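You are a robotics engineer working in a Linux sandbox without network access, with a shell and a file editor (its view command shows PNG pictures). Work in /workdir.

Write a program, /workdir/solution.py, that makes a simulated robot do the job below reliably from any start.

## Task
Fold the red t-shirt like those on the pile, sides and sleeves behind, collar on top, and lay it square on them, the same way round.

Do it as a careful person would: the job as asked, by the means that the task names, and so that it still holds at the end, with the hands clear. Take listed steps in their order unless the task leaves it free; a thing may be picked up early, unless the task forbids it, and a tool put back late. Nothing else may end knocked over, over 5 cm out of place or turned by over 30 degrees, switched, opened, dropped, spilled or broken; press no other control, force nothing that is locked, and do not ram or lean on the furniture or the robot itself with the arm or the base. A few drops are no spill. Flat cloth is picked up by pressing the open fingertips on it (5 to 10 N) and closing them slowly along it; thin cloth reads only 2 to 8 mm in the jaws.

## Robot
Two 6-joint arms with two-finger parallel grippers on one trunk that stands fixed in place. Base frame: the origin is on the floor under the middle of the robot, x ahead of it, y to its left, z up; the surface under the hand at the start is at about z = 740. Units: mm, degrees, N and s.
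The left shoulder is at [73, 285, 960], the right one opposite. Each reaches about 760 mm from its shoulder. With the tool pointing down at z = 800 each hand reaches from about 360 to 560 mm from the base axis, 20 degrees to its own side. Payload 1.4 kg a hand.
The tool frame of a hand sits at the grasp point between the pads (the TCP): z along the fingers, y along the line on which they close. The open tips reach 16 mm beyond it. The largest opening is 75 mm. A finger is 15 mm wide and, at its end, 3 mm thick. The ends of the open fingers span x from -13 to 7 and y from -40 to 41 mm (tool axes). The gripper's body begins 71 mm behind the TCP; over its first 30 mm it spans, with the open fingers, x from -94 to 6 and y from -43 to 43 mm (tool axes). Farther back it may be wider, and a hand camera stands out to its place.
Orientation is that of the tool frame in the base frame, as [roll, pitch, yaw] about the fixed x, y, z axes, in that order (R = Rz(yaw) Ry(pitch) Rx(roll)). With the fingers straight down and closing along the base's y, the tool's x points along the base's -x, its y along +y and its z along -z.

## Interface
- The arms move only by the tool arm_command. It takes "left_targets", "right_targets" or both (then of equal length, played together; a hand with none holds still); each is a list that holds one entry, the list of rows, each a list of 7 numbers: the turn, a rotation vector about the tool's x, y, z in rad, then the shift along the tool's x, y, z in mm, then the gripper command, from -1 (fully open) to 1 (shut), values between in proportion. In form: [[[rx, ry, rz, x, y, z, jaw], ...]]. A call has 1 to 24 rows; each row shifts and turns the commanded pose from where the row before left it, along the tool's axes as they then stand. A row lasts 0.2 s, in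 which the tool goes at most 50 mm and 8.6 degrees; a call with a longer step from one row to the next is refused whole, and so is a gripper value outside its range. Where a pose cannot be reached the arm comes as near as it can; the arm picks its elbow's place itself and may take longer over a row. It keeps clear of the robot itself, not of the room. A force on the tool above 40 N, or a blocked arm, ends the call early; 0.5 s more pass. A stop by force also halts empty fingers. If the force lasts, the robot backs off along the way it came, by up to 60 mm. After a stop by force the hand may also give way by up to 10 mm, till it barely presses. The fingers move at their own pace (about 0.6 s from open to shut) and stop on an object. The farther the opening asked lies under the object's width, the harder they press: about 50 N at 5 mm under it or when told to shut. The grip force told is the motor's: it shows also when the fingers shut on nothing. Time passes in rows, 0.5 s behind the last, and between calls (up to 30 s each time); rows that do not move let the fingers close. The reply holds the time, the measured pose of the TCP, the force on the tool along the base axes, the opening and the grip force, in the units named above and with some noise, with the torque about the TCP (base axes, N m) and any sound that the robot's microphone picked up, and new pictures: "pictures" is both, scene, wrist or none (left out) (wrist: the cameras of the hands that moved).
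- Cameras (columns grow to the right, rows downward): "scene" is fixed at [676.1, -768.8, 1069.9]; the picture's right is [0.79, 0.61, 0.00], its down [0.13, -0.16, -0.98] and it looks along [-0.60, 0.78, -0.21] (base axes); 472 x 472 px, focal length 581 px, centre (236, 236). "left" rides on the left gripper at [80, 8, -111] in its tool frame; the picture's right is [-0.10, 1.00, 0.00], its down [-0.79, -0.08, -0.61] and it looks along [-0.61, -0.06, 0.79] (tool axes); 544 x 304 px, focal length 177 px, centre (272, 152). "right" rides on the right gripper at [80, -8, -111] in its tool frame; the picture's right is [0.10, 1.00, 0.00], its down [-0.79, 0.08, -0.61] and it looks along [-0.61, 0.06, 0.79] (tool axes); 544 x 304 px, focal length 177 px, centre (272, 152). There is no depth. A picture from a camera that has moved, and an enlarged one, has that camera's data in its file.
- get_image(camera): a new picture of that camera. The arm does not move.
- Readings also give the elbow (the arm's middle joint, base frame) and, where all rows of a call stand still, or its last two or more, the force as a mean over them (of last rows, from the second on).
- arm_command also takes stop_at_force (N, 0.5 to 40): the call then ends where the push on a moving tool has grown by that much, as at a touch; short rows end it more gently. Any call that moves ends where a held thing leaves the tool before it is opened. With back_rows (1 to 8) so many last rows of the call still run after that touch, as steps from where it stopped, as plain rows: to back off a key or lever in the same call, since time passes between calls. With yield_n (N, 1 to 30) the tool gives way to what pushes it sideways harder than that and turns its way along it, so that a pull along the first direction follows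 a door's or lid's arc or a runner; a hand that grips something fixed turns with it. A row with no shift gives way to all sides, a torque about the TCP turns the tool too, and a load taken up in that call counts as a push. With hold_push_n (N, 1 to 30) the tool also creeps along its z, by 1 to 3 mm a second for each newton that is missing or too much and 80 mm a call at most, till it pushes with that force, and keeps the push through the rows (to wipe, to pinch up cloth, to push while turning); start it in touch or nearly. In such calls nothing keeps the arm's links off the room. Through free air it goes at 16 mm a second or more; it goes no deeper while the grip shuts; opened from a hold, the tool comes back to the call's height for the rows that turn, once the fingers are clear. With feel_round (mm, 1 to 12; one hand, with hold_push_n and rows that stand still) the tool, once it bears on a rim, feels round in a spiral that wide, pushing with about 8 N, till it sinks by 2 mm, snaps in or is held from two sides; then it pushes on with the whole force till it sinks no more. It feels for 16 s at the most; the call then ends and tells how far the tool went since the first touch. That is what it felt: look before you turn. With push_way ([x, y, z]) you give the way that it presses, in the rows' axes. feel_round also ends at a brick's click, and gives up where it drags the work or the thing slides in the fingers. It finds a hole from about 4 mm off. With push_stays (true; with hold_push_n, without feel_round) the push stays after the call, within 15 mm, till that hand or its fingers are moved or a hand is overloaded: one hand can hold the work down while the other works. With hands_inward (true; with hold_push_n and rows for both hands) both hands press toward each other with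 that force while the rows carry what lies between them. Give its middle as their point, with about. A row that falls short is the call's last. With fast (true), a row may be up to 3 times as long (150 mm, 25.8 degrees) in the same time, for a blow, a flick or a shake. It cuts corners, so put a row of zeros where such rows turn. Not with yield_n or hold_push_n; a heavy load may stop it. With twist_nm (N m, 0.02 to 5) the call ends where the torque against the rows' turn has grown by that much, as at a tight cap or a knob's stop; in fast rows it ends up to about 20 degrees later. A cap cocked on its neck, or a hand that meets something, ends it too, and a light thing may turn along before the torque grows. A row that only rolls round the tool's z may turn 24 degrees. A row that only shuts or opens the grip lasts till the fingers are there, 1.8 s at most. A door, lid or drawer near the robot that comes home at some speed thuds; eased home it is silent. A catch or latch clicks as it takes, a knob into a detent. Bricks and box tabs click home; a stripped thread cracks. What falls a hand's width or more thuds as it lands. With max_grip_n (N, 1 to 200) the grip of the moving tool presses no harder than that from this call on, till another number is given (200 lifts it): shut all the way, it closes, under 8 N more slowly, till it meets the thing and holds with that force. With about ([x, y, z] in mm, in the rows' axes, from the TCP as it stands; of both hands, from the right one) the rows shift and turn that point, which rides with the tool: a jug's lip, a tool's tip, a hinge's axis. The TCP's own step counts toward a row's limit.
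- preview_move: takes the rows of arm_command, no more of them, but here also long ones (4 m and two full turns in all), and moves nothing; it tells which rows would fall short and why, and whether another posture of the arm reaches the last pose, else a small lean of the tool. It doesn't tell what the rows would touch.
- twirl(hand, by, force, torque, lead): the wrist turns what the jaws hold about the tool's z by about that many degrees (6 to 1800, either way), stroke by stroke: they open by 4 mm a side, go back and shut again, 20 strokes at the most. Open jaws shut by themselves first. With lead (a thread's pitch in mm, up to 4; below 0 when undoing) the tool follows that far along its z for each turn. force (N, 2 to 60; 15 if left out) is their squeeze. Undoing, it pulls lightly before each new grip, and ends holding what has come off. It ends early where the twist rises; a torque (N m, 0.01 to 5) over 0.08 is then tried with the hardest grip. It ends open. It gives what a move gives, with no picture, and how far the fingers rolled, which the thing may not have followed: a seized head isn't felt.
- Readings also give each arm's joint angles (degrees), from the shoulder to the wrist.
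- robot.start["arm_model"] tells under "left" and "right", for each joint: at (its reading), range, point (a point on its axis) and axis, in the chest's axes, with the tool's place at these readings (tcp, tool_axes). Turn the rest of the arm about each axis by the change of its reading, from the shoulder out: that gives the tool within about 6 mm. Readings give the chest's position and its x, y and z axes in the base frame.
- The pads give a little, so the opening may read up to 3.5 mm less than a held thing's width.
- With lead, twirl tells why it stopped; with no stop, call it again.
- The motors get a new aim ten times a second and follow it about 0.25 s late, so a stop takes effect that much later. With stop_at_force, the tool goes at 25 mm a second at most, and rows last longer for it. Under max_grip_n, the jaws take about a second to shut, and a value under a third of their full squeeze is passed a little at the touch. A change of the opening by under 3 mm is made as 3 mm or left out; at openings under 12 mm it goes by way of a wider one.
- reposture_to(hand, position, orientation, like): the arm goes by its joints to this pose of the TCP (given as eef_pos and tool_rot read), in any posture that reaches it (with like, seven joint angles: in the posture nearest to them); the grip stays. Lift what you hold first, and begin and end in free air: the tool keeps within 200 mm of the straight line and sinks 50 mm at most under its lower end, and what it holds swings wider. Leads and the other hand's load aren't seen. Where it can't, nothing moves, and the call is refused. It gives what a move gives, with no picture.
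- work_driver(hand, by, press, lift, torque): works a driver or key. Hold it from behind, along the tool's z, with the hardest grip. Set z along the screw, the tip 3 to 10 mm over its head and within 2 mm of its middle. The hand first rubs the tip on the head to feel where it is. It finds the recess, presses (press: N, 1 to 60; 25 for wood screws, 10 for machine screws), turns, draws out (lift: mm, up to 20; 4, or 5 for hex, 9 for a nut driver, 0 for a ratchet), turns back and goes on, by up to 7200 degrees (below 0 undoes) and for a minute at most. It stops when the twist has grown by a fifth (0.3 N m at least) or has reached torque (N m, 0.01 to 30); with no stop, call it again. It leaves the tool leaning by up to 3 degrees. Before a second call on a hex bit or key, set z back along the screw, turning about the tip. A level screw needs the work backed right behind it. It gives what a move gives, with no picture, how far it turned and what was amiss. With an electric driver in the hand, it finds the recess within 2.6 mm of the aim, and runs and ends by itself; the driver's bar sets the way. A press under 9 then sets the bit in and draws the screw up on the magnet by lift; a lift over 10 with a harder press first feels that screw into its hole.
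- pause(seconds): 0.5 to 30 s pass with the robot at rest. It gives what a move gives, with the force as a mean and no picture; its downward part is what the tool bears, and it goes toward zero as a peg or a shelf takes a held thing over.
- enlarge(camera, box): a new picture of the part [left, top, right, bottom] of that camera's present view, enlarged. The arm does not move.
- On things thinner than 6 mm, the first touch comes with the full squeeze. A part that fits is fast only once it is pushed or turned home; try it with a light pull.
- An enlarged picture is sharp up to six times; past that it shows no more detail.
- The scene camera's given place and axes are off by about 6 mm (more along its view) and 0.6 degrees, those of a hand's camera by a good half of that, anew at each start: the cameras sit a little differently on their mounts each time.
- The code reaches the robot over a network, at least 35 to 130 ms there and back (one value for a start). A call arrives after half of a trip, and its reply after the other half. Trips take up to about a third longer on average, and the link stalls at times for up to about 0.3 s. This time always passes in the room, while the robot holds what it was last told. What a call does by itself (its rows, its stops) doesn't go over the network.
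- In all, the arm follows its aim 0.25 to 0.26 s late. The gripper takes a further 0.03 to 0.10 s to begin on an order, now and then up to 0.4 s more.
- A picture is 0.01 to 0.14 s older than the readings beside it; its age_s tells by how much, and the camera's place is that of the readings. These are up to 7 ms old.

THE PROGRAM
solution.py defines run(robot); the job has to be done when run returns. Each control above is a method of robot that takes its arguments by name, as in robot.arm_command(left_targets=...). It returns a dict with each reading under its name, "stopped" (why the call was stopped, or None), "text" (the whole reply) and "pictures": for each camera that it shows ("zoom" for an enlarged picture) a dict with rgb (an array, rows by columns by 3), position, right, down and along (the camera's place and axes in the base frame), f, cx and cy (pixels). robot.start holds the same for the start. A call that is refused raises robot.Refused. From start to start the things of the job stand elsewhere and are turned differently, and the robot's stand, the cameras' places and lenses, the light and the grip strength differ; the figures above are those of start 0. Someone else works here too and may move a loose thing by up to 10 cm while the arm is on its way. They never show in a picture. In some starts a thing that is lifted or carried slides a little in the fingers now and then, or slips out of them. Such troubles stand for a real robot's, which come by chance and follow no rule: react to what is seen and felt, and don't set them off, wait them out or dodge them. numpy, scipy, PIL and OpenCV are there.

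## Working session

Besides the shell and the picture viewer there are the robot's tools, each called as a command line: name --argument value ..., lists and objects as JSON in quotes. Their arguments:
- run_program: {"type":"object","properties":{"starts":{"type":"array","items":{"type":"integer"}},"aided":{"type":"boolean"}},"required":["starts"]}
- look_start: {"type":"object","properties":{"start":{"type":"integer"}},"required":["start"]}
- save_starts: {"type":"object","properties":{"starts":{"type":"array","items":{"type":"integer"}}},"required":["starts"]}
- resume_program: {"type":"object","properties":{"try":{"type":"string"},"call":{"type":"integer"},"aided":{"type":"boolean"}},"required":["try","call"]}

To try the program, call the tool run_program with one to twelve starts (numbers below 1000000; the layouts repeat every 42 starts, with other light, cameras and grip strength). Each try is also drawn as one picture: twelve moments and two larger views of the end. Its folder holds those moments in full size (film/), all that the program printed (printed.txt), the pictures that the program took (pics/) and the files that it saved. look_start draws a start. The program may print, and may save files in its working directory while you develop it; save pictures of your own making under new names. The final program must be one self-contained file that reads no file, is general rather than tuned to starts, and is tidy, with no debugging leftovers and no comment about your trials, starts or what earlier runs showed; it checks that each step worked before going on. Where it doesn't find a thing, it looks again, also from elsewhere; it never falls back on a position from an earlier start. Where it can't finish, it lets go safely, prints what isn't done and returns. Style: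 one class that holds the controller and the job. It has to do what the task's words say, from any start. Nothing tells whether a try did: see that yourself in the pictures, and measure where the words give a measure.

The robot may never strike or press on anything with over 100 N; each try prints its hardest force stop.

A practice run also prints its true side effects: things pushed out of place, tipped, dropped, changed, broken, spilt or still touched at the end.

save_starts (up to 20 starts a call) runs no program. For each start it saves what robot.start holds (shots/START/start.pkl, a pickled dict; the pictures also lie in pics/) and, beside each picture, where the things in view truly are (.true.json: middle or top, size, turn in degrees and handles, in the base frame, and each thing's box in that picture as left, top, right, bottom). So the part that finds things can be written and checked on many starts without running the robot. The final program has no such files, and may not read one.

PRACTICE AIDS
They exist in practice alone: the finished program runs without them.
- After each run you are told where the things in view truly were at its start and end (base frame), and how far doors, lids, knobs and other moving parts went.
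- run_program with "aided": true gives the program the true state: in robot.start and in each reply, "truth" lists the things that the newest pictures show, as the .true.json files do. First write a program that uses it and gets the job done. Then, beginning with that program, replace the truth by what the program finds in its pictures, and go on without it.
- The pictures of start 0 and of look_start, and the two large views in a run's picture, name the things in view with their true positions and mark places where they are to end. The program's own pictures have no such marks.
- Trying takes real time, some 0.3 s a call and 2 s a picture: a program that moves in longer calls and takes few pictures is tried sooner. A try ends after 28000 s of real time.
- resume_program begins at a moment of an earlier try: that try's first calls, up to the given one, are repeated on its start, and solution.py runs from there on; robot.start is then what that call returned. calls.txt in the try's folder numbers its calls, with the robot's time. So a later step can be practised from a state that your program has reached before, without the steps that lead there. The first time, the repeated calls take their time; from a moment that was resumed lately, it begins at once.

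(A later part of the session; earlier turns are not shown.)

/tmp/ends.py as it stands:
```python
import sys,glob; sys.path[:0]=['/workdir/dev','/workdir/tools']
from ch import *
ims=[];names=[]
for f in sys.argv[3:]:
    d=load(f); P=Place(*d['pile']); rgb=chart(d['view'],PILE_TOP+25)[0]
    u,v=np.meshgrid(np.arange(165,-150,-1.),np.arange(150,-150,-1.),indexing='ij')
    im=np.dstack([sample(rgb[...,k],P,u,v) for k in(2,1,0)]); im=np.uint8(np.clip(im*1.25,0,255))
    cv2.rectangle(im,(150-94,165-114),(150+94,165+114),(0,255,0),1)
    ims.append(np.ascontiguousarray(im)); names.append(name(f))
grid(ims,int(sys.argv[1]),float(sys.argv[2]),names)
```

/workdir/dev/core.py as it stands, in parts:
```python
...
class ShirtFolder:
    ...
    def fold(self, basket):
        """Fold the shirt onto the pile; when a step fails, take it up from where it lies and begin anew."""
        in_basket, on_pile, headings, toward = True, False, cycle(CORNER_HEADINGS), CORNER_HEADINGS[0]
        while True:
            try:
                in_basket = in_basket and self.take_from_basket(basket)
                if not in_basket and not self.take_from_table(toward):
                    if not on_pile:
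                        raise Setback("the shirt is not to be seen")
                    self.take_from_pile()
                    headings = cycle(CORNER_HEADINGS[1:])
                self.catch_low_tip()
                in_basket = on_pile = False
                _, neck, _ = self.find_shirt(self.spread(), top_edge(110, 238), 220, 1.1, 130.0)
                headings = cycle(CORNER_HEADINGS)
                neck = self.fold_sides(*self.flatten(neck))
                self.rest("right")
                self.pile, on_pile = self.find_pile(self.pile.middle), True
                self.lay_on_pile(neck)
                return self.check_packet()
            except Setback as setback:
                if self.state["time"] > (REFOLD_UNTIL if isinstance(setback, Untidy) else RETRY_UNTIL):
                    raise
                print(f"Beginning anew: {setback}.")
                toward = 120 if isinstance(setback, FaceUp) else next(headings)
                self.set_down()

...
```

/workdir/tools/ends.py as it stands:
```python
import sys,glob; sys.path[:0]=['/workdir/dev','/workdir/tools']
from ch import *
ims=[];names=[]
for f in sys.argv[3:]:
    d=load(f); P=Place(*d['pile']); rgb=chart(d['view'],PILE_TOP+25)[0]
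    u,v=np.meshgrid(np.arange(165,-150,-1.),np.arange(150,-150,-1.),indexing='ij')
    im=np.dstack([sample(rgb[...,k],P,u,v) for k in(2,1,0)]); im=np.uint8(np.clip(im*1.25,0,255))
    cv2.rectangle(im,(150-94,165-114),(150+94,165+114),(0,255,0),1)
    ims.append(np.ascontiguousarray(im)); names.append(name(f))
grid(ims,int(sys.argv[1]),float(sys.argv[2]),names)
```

run_program --starts '[251,252,253,254,255,256,257,258,259,260,315,316]' --aided true

```text
start 251: the program ran to its end; ended at 370 s after 198 calls; force stops 0; side effects: none; picture: runs/029_start251/film.png
truly, at the start (base frame, mm): red t-shirt middle [398.0, -325.0, 776.0], its own corners (two of the hem, then the upper outer ends) [[389.0, -246.0, 745.0], [401.0, -317.0, 745.0], [302.0, -379.0, 745.0], [471.0, -265.0, 745.0]], the middle of its top edge [379.0, -410.0, 749.0], 21% lying open; folded red t-shirt middle [350.0, 4.0, 771.0], turned -92.0 degrees; folded red t-shirt middle [360.0, 4.0, 750.0], turned -95.0 degrees; shirt basket middle [388.0, -322.0, 780.0], turned -177.0 degrees
truly, at the end (base frame, mm): red t-shirt middle [334.0, 1.0, 797.0], its own corners (two of the hem, then the upper outer ends) [[409.0, 45.0, 786.0], [379.0, -9.0, 795.0], [383.0, 29.0, 807.0], [375.0, 74.0, 783.0]], the middle of its top edge [462.0, 6.0, 783.0], 28% lying open; shirt basket middle [382.0, -319.0, 780.0], turned -177.0 degrees; folded red t-shirt middle [350.0, 4.0, 771.0], turned -92.0 degrees; folded red t-shirt middle [360.0, 4.0, 750.0], turned -95.0 degrees
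truly, parts that move: room light switch turns from -12 (shut) to 12 (open) degrees: 12 at the start, 12 to 12 on the way, 12 at the end

start 252: the program ran to its end; ended at 351 s after 202 calls; force stops 0; side effects: none; picture: runs/029_start252/film.png
truly, at the start (base frame, mm): red t-shirt middle [430.0, -320.0, 776.0], its own corners (two of the hem, then the upper outer ends) [[459.0, -246.0, 745.0], [436.0, -315.0, 745.0], [319.0, -323.0, 745.0], [522.0, -302.0, 745.0]], the middle of its top edge [373.0, -387.0, 749.0], 21% lying open; folded red t-shirt middle [362.0, -9.0, 771.0], turned -94.0 degrees; folded red t-shirt middle [372.0, -10.0, 750.0], turned -97.0 degrees; shirt basket middle [422.0, -313.0, 780.0], turned 155.0 degrees
truly, at the end (base frame, mm): red t-shirt middle [349.0, -8.0, 796.0], its own corners (two of the hem, then the upper outer ends) [[435.0, 17.0, 788.0], [408.0, -21.0, 791.0], [382.0, -54.0, 801.0], [377.0, 43.0, 791.0]], the middle of its top edge [466.0, -21.0, 783.0], 28% lying open; shirt basket middle [422.0, -311.0, 780.0], turned 155.0 degrees; folded red t-shirt middle [362.0, -9.0, 771.0], turned -94.0 degrees; folded red t-shirt middle [372.0, -10.0, 750.0], turned -97.0 degrees
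truly, parts that move: room light switch turns from -12 (shut) to 12 (open) degrees: 12 at the start, 12 to 12 on the way, 12 at the end

start 253: the program ran to its end; ended at 362 s after 197 calls; force stops 0; side effects: none; picture: runs/029_start253/film.png
truly, at the start (base frame, mm): red t-shirt middle [413.0, -298.0, 776.0], its own corners (two of the hem, then the upper outer ends) [[394.0, -221.0, 745.0], [415.0, -291.0, 745.0], [325.0, -365.0, 745.0], [479.0, -230.0, 745.0]], the middle of its top edge [406.0, -386.0, 749.0], 20% lying open; folded red t-shirt middle [361.0, -18.0, 771.0], turned -90.0 degrees; folded red t-shirt middle [371.0, -14.0, 750.0], turned -92.0 degrees; shirt basket middle [403.0, -297.0, 780.0], turned -169.0 degrees
truly, at the end (base frame, mm): red t-shirt middle [341.0, -18.0, 794.0], its own corners (two of the hem, then the upper outer ends) [[412.0, -3.0, 789.0], [399.0, -58.0, 791.0], [370.0, -27.0, 792.0], [373.0, 61.0, 787.0]], the middle of its top edge [467.0, -7.0, 787.0], 29% lying open; shirt basket middle [407.0, -298.0, 780.0], turned -170.0 degrees; folded red t-shirt middle [361.0, -18.0, 771.0], turned -90.0 degrees; folded red t-shirt middle [371.0, -14.0, 750.0], turned -92.0 degrees
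truly, parts that move: room light switch turns from -12 (shut) to 12 (open) degrees: 12 at the start, 12 to 12 on the way, 12 at the end

start 254: the program ran to its end; ended at 399 s after 217 calls; force stops 0; side effects: none; picture: runs/029_start254/film.png
truly, at the start (base frame, mm): red t-shirt middle [456.0, -306.0, 776.0], its own corners (two of the hem, then the upper outer ends) [[452.0, -227.0, 745.0], [459.0, -299.0, 745.0], [356.0, -353.0, 745.0], [533.0, -252.0, 745.0]], the middle of its top edge [430.0, -390.0, 749.0], 20% lying open; folded red t-shirt middle [368.0, 5.0, 771.0], turned -89.0 degrees; folded red t-shirt middle [378.0, 9.0, 750.0], turned -91.0 degrees; shirt basket middle [446.0, -303.0, 780.0], turned 179.0 degrees
truly, at the end (base frame, mm): red t-shirt middle [358.0, 12.0, 795.0], its own corners (two of the hem, then the upper outer ends) [[422.0, 25.0, 794.0], [415.0, 2.0, 793.0], [409.0, -35.0, 792.0], [387.0, 82.0, 791.0]], the middle of its top edge [482.0, 10.0, 782.0], 29% lying open; shirt basket middle [447.0, -299.0, 780.0], turned 179.0 degrees; folded red t-shirt middle [368.0, 5.0, 771.0], turned -89.0 degrees; folded red t-shirt middle [378.0, 9.0, 750.0], turned -91.0 degrees
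truly, parts that move: room light switch turns from -12 (shut) to 12 (open) degrees: 12 at the start, 12 to 12 on the way, 12 at the end

start 255: the program ran to its end; ended at 383 s after 207 calls; force stops 0; side effects: none; picture: runs/029_start255/film.png
truly, at the start (base frame, mm): red t-shirt middle [465.0, -320.0, 776.0], its own corners (two of the hem, then the upper outer ends) [[488.0, -244.0, 745.0], [471.0, -314.0, 745.0], [355.0, -331.0, 745.0], [556.0, -295.0, 745.0]], the middle of its top edge [413.0, -390.0, 749.0], 21% lying open; folded red t-shirt middle [360.0, -20.0, 771.0], turned -81.0 degrees; folded red t-shirt middle [371.0, -9.0, 750.0], turned -84.0 degrees; shirt basket middle [457.0, -313.0, 780.0], turned 159.0 degrees
truly, at the end (base frame, mm): red t-shirt middle [343.0, -27.0, 796.0], its own corners (two of the hem, then the upper outer ends) [[415.0, -14.0, 793.0], [410.0, -56.0, 788.0], [386.0, -92.0, 792.0], [374.0, 57.0, 783.0]], the middle of its top edge [458.0, -2.0, 783.0], 28% lying open; shirt basket middle [457.0, -310.0, 780.0], turned 159.0 degrees; folded red t-shirt middle [360.0, -20.0, 771.0], turned -81.0 degrees; folded red t-shirt middle [371.0, -9.0, 750.0], turned -84.0 degrees
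truly, parts that move: room light switch turns from -12 (shut) to 12 (open) degrees: 12 at the start, 12 to 12 on the way, 12 at the end

start 256: the program ran to its end; ended at 366 s after 211 calls; force stops 0; side effects: none; picture: runs/029_start256/film.png
truly, at the start (base frame, mm): red t-shirt middle [437.0, -317.0, 776.0], its own corners (two of the hem, then the upper outer ends) [[441.0, -238.0, 745.0], [441.0, -310.0, 745.0], [333.0, -354.0, 745.0], [519.0, -271.0, 745.0]], the middle of its top edge [403.0, -398.0, 749.0], 21% lying open; shirt basket middle [428.0, -313.0, 780.0], turned 173.0 degrees; folded red t-shirt middle [355.0, -13.0, 771.0], turned -96.0 degrees; folded red t-shirt middle [365.0, -16.0, 750.0], turned -99.0 degrees
truly, at the end (base frame, mm): red t-shirt middle [339.0, -3.0, 796.0], its own corners (two of the hem, then the upper outer ends) [[435.0, 54.0, 785.0], [378.0, -14.0, 790.0], [379.0, 9.0, 794.0], [389.0, 100.0, 761.0]], the middle of its top edge [452.0, -15.0, 783.0], 29% lying open; shirt basket middle [420.0, -314.0, 780.0], turned 173.0 degrees; folded red t-shirt middle [356.0, -13.0, 771.0], turned -96.0 degrees; folded red t-shirt middle [365.0, -16.0, 750.0], turned -99.0 degrees
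truly, parts that move: room light switch turns from -12 (shut) to 12 (open) degrees: 12 at the start, 12 to 12 on the way, 12 at the end

start 257: the program ran to its end; ended at 769 s after 485 calls; force stops 0; side effects: party tee is still touched; picture: runs/029_start257/film.png
truly, at the start (base frame, mm): red t-shirt middle [416.0, -349.0, 776.0], its own corners (two of the hem, then the upper outer ends) [[393.0, -273.0, 745.0], [418.0, -341.0, 745.0], [332.0, -419.0, 745.0], [478.0, -277.0, 745.0]], the middle of its top edge [413.0, -436.0, 749.0], 21% lying open; folded red t-shirt middle [357.0, -34.0, 771.0], turned -78.0 degrees; folded red t-shirt middle [367.0, -22.0, 750.0], turned -81.0 degrees; shirt basket middle [406.0, -348.0, 780.0], turned -166.0 degrees
truly, at the end (base frame, mm): red t-shirt middle [442.0, -311.0, 752.0], its own corners (two of the hem, then the upper outer ends) [[392.0, -234.0, 742.0], [555.0, -69.0, 769.0], [246.0, -183.0, 750.0], [458.0, -518.0, 775.0]], the middle of its top edge [345.0, -426.0, 742.0], 56% lying open; folded red t-shirt middle [367.0, -22.0, 750.0], turned -81.0 degrees; folded red t-shirt middle [357.0, -34.0, 771.0], turned -78.0 degrees; shirt basket middle [328.0, -838.0, 780.0], turned 116.0 degrees
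truly, parts that move: room light switch turns from -12 (shut) to 12 (open) degrees: 12 at the start, 12 to 12 on the way, 12 at the end

start 258: the program ran to its end; ended at 359 s after 207 calls; force stops 0; side effects: none; picture: runs/029_start258/film.png
truly, at the start (base frame, mm): red t-shirt middle [417.0, -299.0, 776.0], its own corners (two of the hem, then the upper outer ends) [[426.0, -220.0, 745.0], [422.0, -292.0, 745.0], [312.0, -331.0, 745.0], [502.0, -257.0, 745.0]], the middle of its top edge [380.0, -378.0, 749.0], 21% lying open; shirt basket middle [408.0, -294.0, 780.0], turned 171.0 degrees; folded red t-shirt middle [358.0, -30.0, 771.0], turned -89.0 degrees; folded red t-shirt middle [368.0, -26.0, 750.0], turned -92.0 degrees
truly, at the end (base frame, mm): red t-shirt middle [335.0, -30.0, 795.0], its own corners (two of the hem, then the upper outer ends) [[399.0, -23.0, 792.0], [392.0, -52.0, 788.0], [367.0, -12.0, 802.0], [360.0, 59.0, 783.0]], the middle of its top edge [464.0, -18.0, 783.0], 30% lying open; shirt basket middle [413.0, -295.0, 780.0], turned 171.0 degrees; folded red t-shirt middle [358.0, -30.0, 771.0], turned -89.0 degrees; folded red t-shirt middle [368.0, -26.0, 750.0], turned -92.0 degrees
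truly, parts that move: room light switch turns from -12 (shut) to 12 (open) degrees: 12 at the start, 12 to 12 on the way, 12 at the end

start 259: the program ran to its end; ended at 358 s after 198 calls; force stops 0; side effects: none; picture: runs/029_start259/film.png
truly, at the start (base frame, mm): red t-shirt middle [448.0, -340.0, 776.0], its own corners (two of the hem, then the upper outer ends) [[454.0, -261.0, 745.0], [453.0, -333.0, 745.0], [345.0, -376.0, 745.0], [531.0, -295.0, 745.0]], the middle of its top edge [415.0, -421.0, 749.0], 21% lying open; folded red t-shirt middle [348.0, -7.0, 771.0], turned -85.0 degrees; folded red t-shirt middle [360.0, 1.0, 750.0], turned -87.0 degrees; shirt basket middle [439.0, -336.0, 780.0], turned 173.0 degrees
truly, at the end (base frame, mm): red t-shirt middle [360.0, 14.0, 795.0], its own corners (two of the hem, then the upper outer ends) [[419.0, 65.0, 785.0], [407.0, -13.0, 790.0], [411.0, 26.0, 787.0], [360.0, 65.0, 793.0]], the middle of its top edge [475.0, 0.0, 756.0], 29% lying open; shirt basket middle [431.0, -332.0, 780.0], turned 173.0 degrees; folded red t-shirt middle [348.0, -7.0, 771.0], turned -85.0 degrees; folded red t-shirt middle [360.0, 1.0, 750.0], turned -87.0 degrees
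truly, parts that move: room light switch turns from -12 (shut) to 12 (open) degrees: 12 at the start, 12 to 12 on the way, 12 at the end

start 260: the program ran to its end; ended at 740 s after 462 calls; force stops 0; side effects: party tee is still touched; picture: runs/029_start260/film.png
truly, at the start (base frame, mm): red t-shirt middle [457.0, -334.0, 776.0], its own corners (two of the hem, then the upper outer ends) [[477.0, -257.0, 745.0], [463.0, -328.0, 745.0], [348.0, -350.0, 745.0], [547.0, -305.0, 745.0]], the middle of its top edge [409.0, -407.0, 749.0], 21% lying open; folded red t-shirt middle [346.0, -44.0, 771.0], turned -93.0 degrees; folded red t-shirt middle [356.0, -44.0, 750.0], turned -95.0 degrees; shirt basket middle [449.0, -328.0, 780.0], turned 162.0 degrees
truly, at the end (base frame, mm): red t-shirt middle [173.0, -220.0, 1004.0], its own corners (two of the hem, then the upper outer ends) [[170.0, -78.0, 800.0], [172.0, -341.0, 769.0], [152.0, -395.0, 1044.0], [242.0, -10.0, 1114.0]], the middle of its top edge [182.0, -214.0, 1153.0], 14% lying open; folded red t-shirt middle [346.0, -44.0, 771.0], turned -93.0 degrees; folded red t-shirt middle [356.0, -44.0, 750.0], turned -95.0 degrees
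truly, parts that move: room light switch turns from -12 (shut) to 12 (open) degrees: 12 at the start, 12 to 12 on the way, 12 at the end

start 315: the program ran to its end; ended at 366 s after 207 calls; force stops 0; side effects: none; picture: runs/029_start315/film.png
truly, at the start (base frame, mm): red t-shirt middle [408.0, -347.0, 776.0], its own corners (two of the hem, then the upper outer ends) [[413.0, -268.0, 745.0], [412.0, -341.0, 745.0], [304.0, -383.0, 745.0], [491.0, -303.0, 745.0]], the middle of its top edge [373.0, -428.0, 749.0], 21% lying open; folded red t-shirt middle [364.0, -70.0, 771.0], turned -84.0 degrees; shirt basket middle [399.0, -343.0, 780.0], turned 173.0 degrees; folded red t-shirt middle [376.0, -61.0, 750.0], turned -86.0 degrees
truly, at the end (base frame, mm): red t-shirt middle [343.0, -82.0, 795.0], its own corners (two of the hem, then the upper outer ends) [[409.0, -80.0, 786.0], [411.0, -115.0, 789.0], [382.0, -74.0, 794.0], [359.0, -2.0, 783.0]], the middle of its top edge [458.0, -52.0, 783.0], 28% lying open; shirt basket middle [395.0, -340.0, 780.0], turned 173.0 degrees; folded red t-shirt middle [364.0, -70.0, 771.0], turned -84.0 degrees; folded red t-shirt middle [376.0, -61.0, 750.0], turned -86.0 degrees
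truly, parts that move: room light switch turns from -12 (shut) to 12 (open) degrees: 12 at the start, 12 to 12 on the way, 12 at the end

start 316: the program ran to its end; ended at 386 s after 212 calls; force stops 0; side effects: none; picture: runs/029_start316/film.png
truly, at the start (base frame, mm): red t-shirt middle [415.0, -337.0, 776.0], its own corners (two of the hem, then the upper outer ends) [[428.0, -259.0, 745.0], [420.0, -331.0, 745.0], [309.0, -364.0, 745.0], [502.0, -300.0, 745.0]], the middle of its top edge [374.0, -414.0, 749.0], 21% lying open; folded red t-shirt middle [343.0, -64.0, 771.0], turned -85.0 degrees; folded red t-shirt middle [355.0, -57.0, 750.0], turned -88.0 degrees; shirt basket middle [407.0, -332.0, 780.0], turned 167.0 degrees
truly, at the end (base frame, mm): red t-shirt middle [316.0, -70.0, 793.0], its own corners (two of the hem, then the upper outer ends) [[387.0, -27.0, 785.0], [390.0, -128.0, 789.0], [329.0, -54.0, 793.0], [340.0, 10.0, 793.0]], the middle of its top edge [438.0, -48.0, 783.0], 31% lying open; shirt basket middle [408.0, -337.0, 780.0], turned 168.0 degrees; folded red t-shirt middle [343.0, -64.0, 771.0], turned -85.0 degrees; folded red t-shirt middle [355.0, -57.0, 750.0], turned -88.0 degrees
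truly, parts that move: room light switch turns from -12 (shut) to 12 (open) degrees: 12 at the start, 12 to 12 on the way, 12 at the end
```

```bash
cd /workdir; python3 -W ignore tools/ends.py 5 0.9 $(for r in runs/029_*; do ls $r/*_end.pkl 2>/dev/null| head -2; done); grep -hE "outline|end box|Not done" runs/029_*/log.txt | tr -d ',' | cut -c1-110; for n in 257 260; do echo == $n; grep -hE "Beginning|caught|time up|stopped|Not done|Trace|neck|collar|shift" runs/029_start$n/log.txt | sed -E 's/Beginning anew/BA/; s/hang caught//; s/\[\[.*//' | cut -c1-100; done
```

```text
344 end outline [-136.  -94.] [114.  95.] mark [-38.   1.] rough 0.10
344 end box [[-133 -81 16] [70 -84 14] [93 101 14] [-117 70 7]] 821.0 [-3 4 -8]
323 end outline [-123.  -95.] [117.  93.] mark [-32.  -1.] rough 0.14
323 end box [[-117 -72 17] [94 -75 15] [102 82 15] [-104 91 10]] 825.0 [1 5 -8]
334 end outline [-130.  -94.] [112.  98.] mark [-37.   2.] rough 0.11
334 end box [[-114 90 15] [-125 -88 5] [79 -69 14] [99 98 16]] 815.0 [1 2 -8]
369 end outline [-122.  -91.] [125.  96.] mark [-29.   8.] rough 0.13
369 end box [[-115 -68 11] [100 -76 25] [112 92 8] [-107 96 6]] 818.0 [0 1 -8]
356 end outline [-137. -106.] [108.  85.] mark [-41.  -3.] rough 0.11
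356 end box [[-117 84 14] [-131 -69 12] [85 -90 13] [91 89 17]] 821.0 [-1 1 -8]
Not done: the shirt does not lie square on the pile.
338 end outline [-125.  -95.] [105. 110.] mark [-40.  -5.] rough 0.09
338 end box [[-121 -85 10] [93 -82 23] [91 99 17] [-111 77 23]] 823.0 [2 0 -8]
332 end outline [-129. -100.] [116.  98.] mark [-40.   2.] rough 0.10
332 end box [[-118 85 -3] [-119 -87 21] [84 -78 15] [96 94 9]] 815.0 [1 -2 -8]
330 end outline [-110.  -89.] [135. 125.] mark [16. 24.] rough 0.10
330 end box [[-89 -44 52] [108 -82 25] [153 77 -22] [-73 127 7]] 844.0 [0 3 -8]
Not done: the shirt does not lie square on the pile.
336 end outline [-134. -105.] [106.  94.] mark [-48. -12.] rough 0.12
336 end box [[-120 76 8] [-131 -84 8] [71 -84 16] [92 92 10]] 820.0 [-1 -1 -8]
Not done: the shirt does not lie square on the pile.
355 end outline [-131. -103.] [109. 100.] mark [-40.  -5.] rough 0.10
355 end box [[-117 94 11] [-123 -94 14] [88 -80 10] [86 96 20]] 816.0 [4 4 -8]
== 257
133  ('l', 0, 22) ('r', 2, 5) span 392
151 first neck [-5, -7] [ 286. -401.] 36.9 misfit 0.32 
200 shaken neck [7, -4] [ 264. -424.] 15.0 misfit 1.21 
200 wipe shift [62. -8. -0.]
218 flat neck [2, 8] [ 298. -406.] 10.5 misfit 0.59 
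218 flat collar 0.15
238 half neck [-2, -4] [ 297. -411.] 11.2 misfit 0.26 
258 strip neck [0, 13] [ 294. -398.] 8.8 misfit 0.13 
258 drag shift [-42.  64.   0.]
272 strip neck [16, -20] [ 268. -355.] 1.6 misfit 0.18 
272 drag shift [-24.  27.   0.]
283 strip neck [21, -13] [ 264. -345.] -0.8 misfit 0.18 
283 drag shift [-23.  19.   0.]
294 strip neck [22, -11] [ 262. -342.] -1.3 misfit 0.17 
294 drag shift [-21.  15.   0.]
305 strip neck [22, -10] [ 262. -341.] -1.7 misfit 0.16 
BA: the strip does not come within reach.
349  ('l', 0, 30) ('r', 4, 56) span 393
367 first neck [40, -53] [ 348. -415.] 30.7 misfit 1.45 
BA: the shirt does not lie as it should.
411  ('l', 2, 77) ('r', 3, 33) span 373
428 first neck [-30, 45] [ 236. -371.] 11.4 misfit 1.81 
BA: the shirt does not lie as it should.
472  ('l', 2, 26) ('r', 0, 27) span 442
490 first neck [37, -83] [ 362. -442.] 38.0 misfit 2.39 
BA: the shirt does not lie as it should.
541  ('l', 0, 31) ('r', 2, 20) span 466
559 first neck [-20, -89] [ 318. -477.] 34.8 misfit 0.26 
BA: the left hand cannot pinch at [ 291. -335.  752.].
611  ('l', 0, 32) ('r', 2, 35) span 462
630 first neck [-85, -5] [ 218. -443.] 21.5 misfit 1.48 
BA: the shirt does not lie as it should.
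BA: the fingers catch no cloth.
BA: the fingers catch no cloth.
761  ('l', 1, 32) ('r', 3, 37) span 395
time up
== 260
133  ('l', 0, 26) ('r', 2, 5) span 400
154 first neck [0, 1] [ 285. -379.] 33.2 misfit 0.55 
201 shaken neck [-2, -4] [ 255. -415.] 17.1 misfit 1.50 
201 wipe shift [62. -5. -0.]
217 flat neck [6, 4] [ 293. -399.] 14.8 misfit 0.73 
217 flat collar 0.12
235 half neck [0, -4] [ 294. -402.] 14.9 misfit 0.22 
255 strip neck [-2, 6] [ 291. -397.] 13.2 misfit 0.12 
255 drag shift [-34.  62.   0.]
269 strip neck [13, -18] [ 272. -354.] 6.1 misfit 0.15 
269 drag shift [-23.  25.   0.]
280 strip neck [16, -13] [ 265. -346.] 4.2 misfit 0.15 
280 drag shift [-19.  20.   0.]
292 strip neck [20, -13] [ 267. -345.] 4.0 misfit 0.15 
292 drag shift [-21.  16.   0.]
303 strip neck [18, -10] [ 265. -342.] 3.6 misfit 0.15 
BA: the strip does not come within reach.
345  ('l', 0, 25) ('r', 2, 88) span 432
366 first neck [36, -125] [ 384. -465.] 44.3 misfit 0.44 
BA: the left hand cannot pinch at [ 334. -329.  752.].
411  ('l', 0, 34) ('r', 2, 82) span 440
432 first neck [23, -113] [ 367. -463.] 41.8 misfit 0.45 
BA: the left hand cannot pinch at [ 324. -324.  752.].
476  ('l', 0, 32) ('r', 2, 67) span 424
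496 first neck [30, -116] [ 374. -461.] 41.6 misfit 0.64 
BA: the left hand cannot pinch at [ 331. -323.  752.].
546  ('l', 0, 14) ('r', 2, 30) span 427
567 first neck [10, -68] [ 331. -432.] 34.4 misfit 1.63 
BA: the shirt does not lie as it should.
629  ('l', 1, 24) ('r', 3, 29) span 414
650 first neck [2, -18] [ 298. -394.] 35.6 misfit 0.42 
691 shaken neck [-14, -2] [ 243. -417.] 17.0 misfit 0.42 
BA: the shirt lies face up.
733  ('l', 3, 26) ('r', 2, 21) span 394
time up
```

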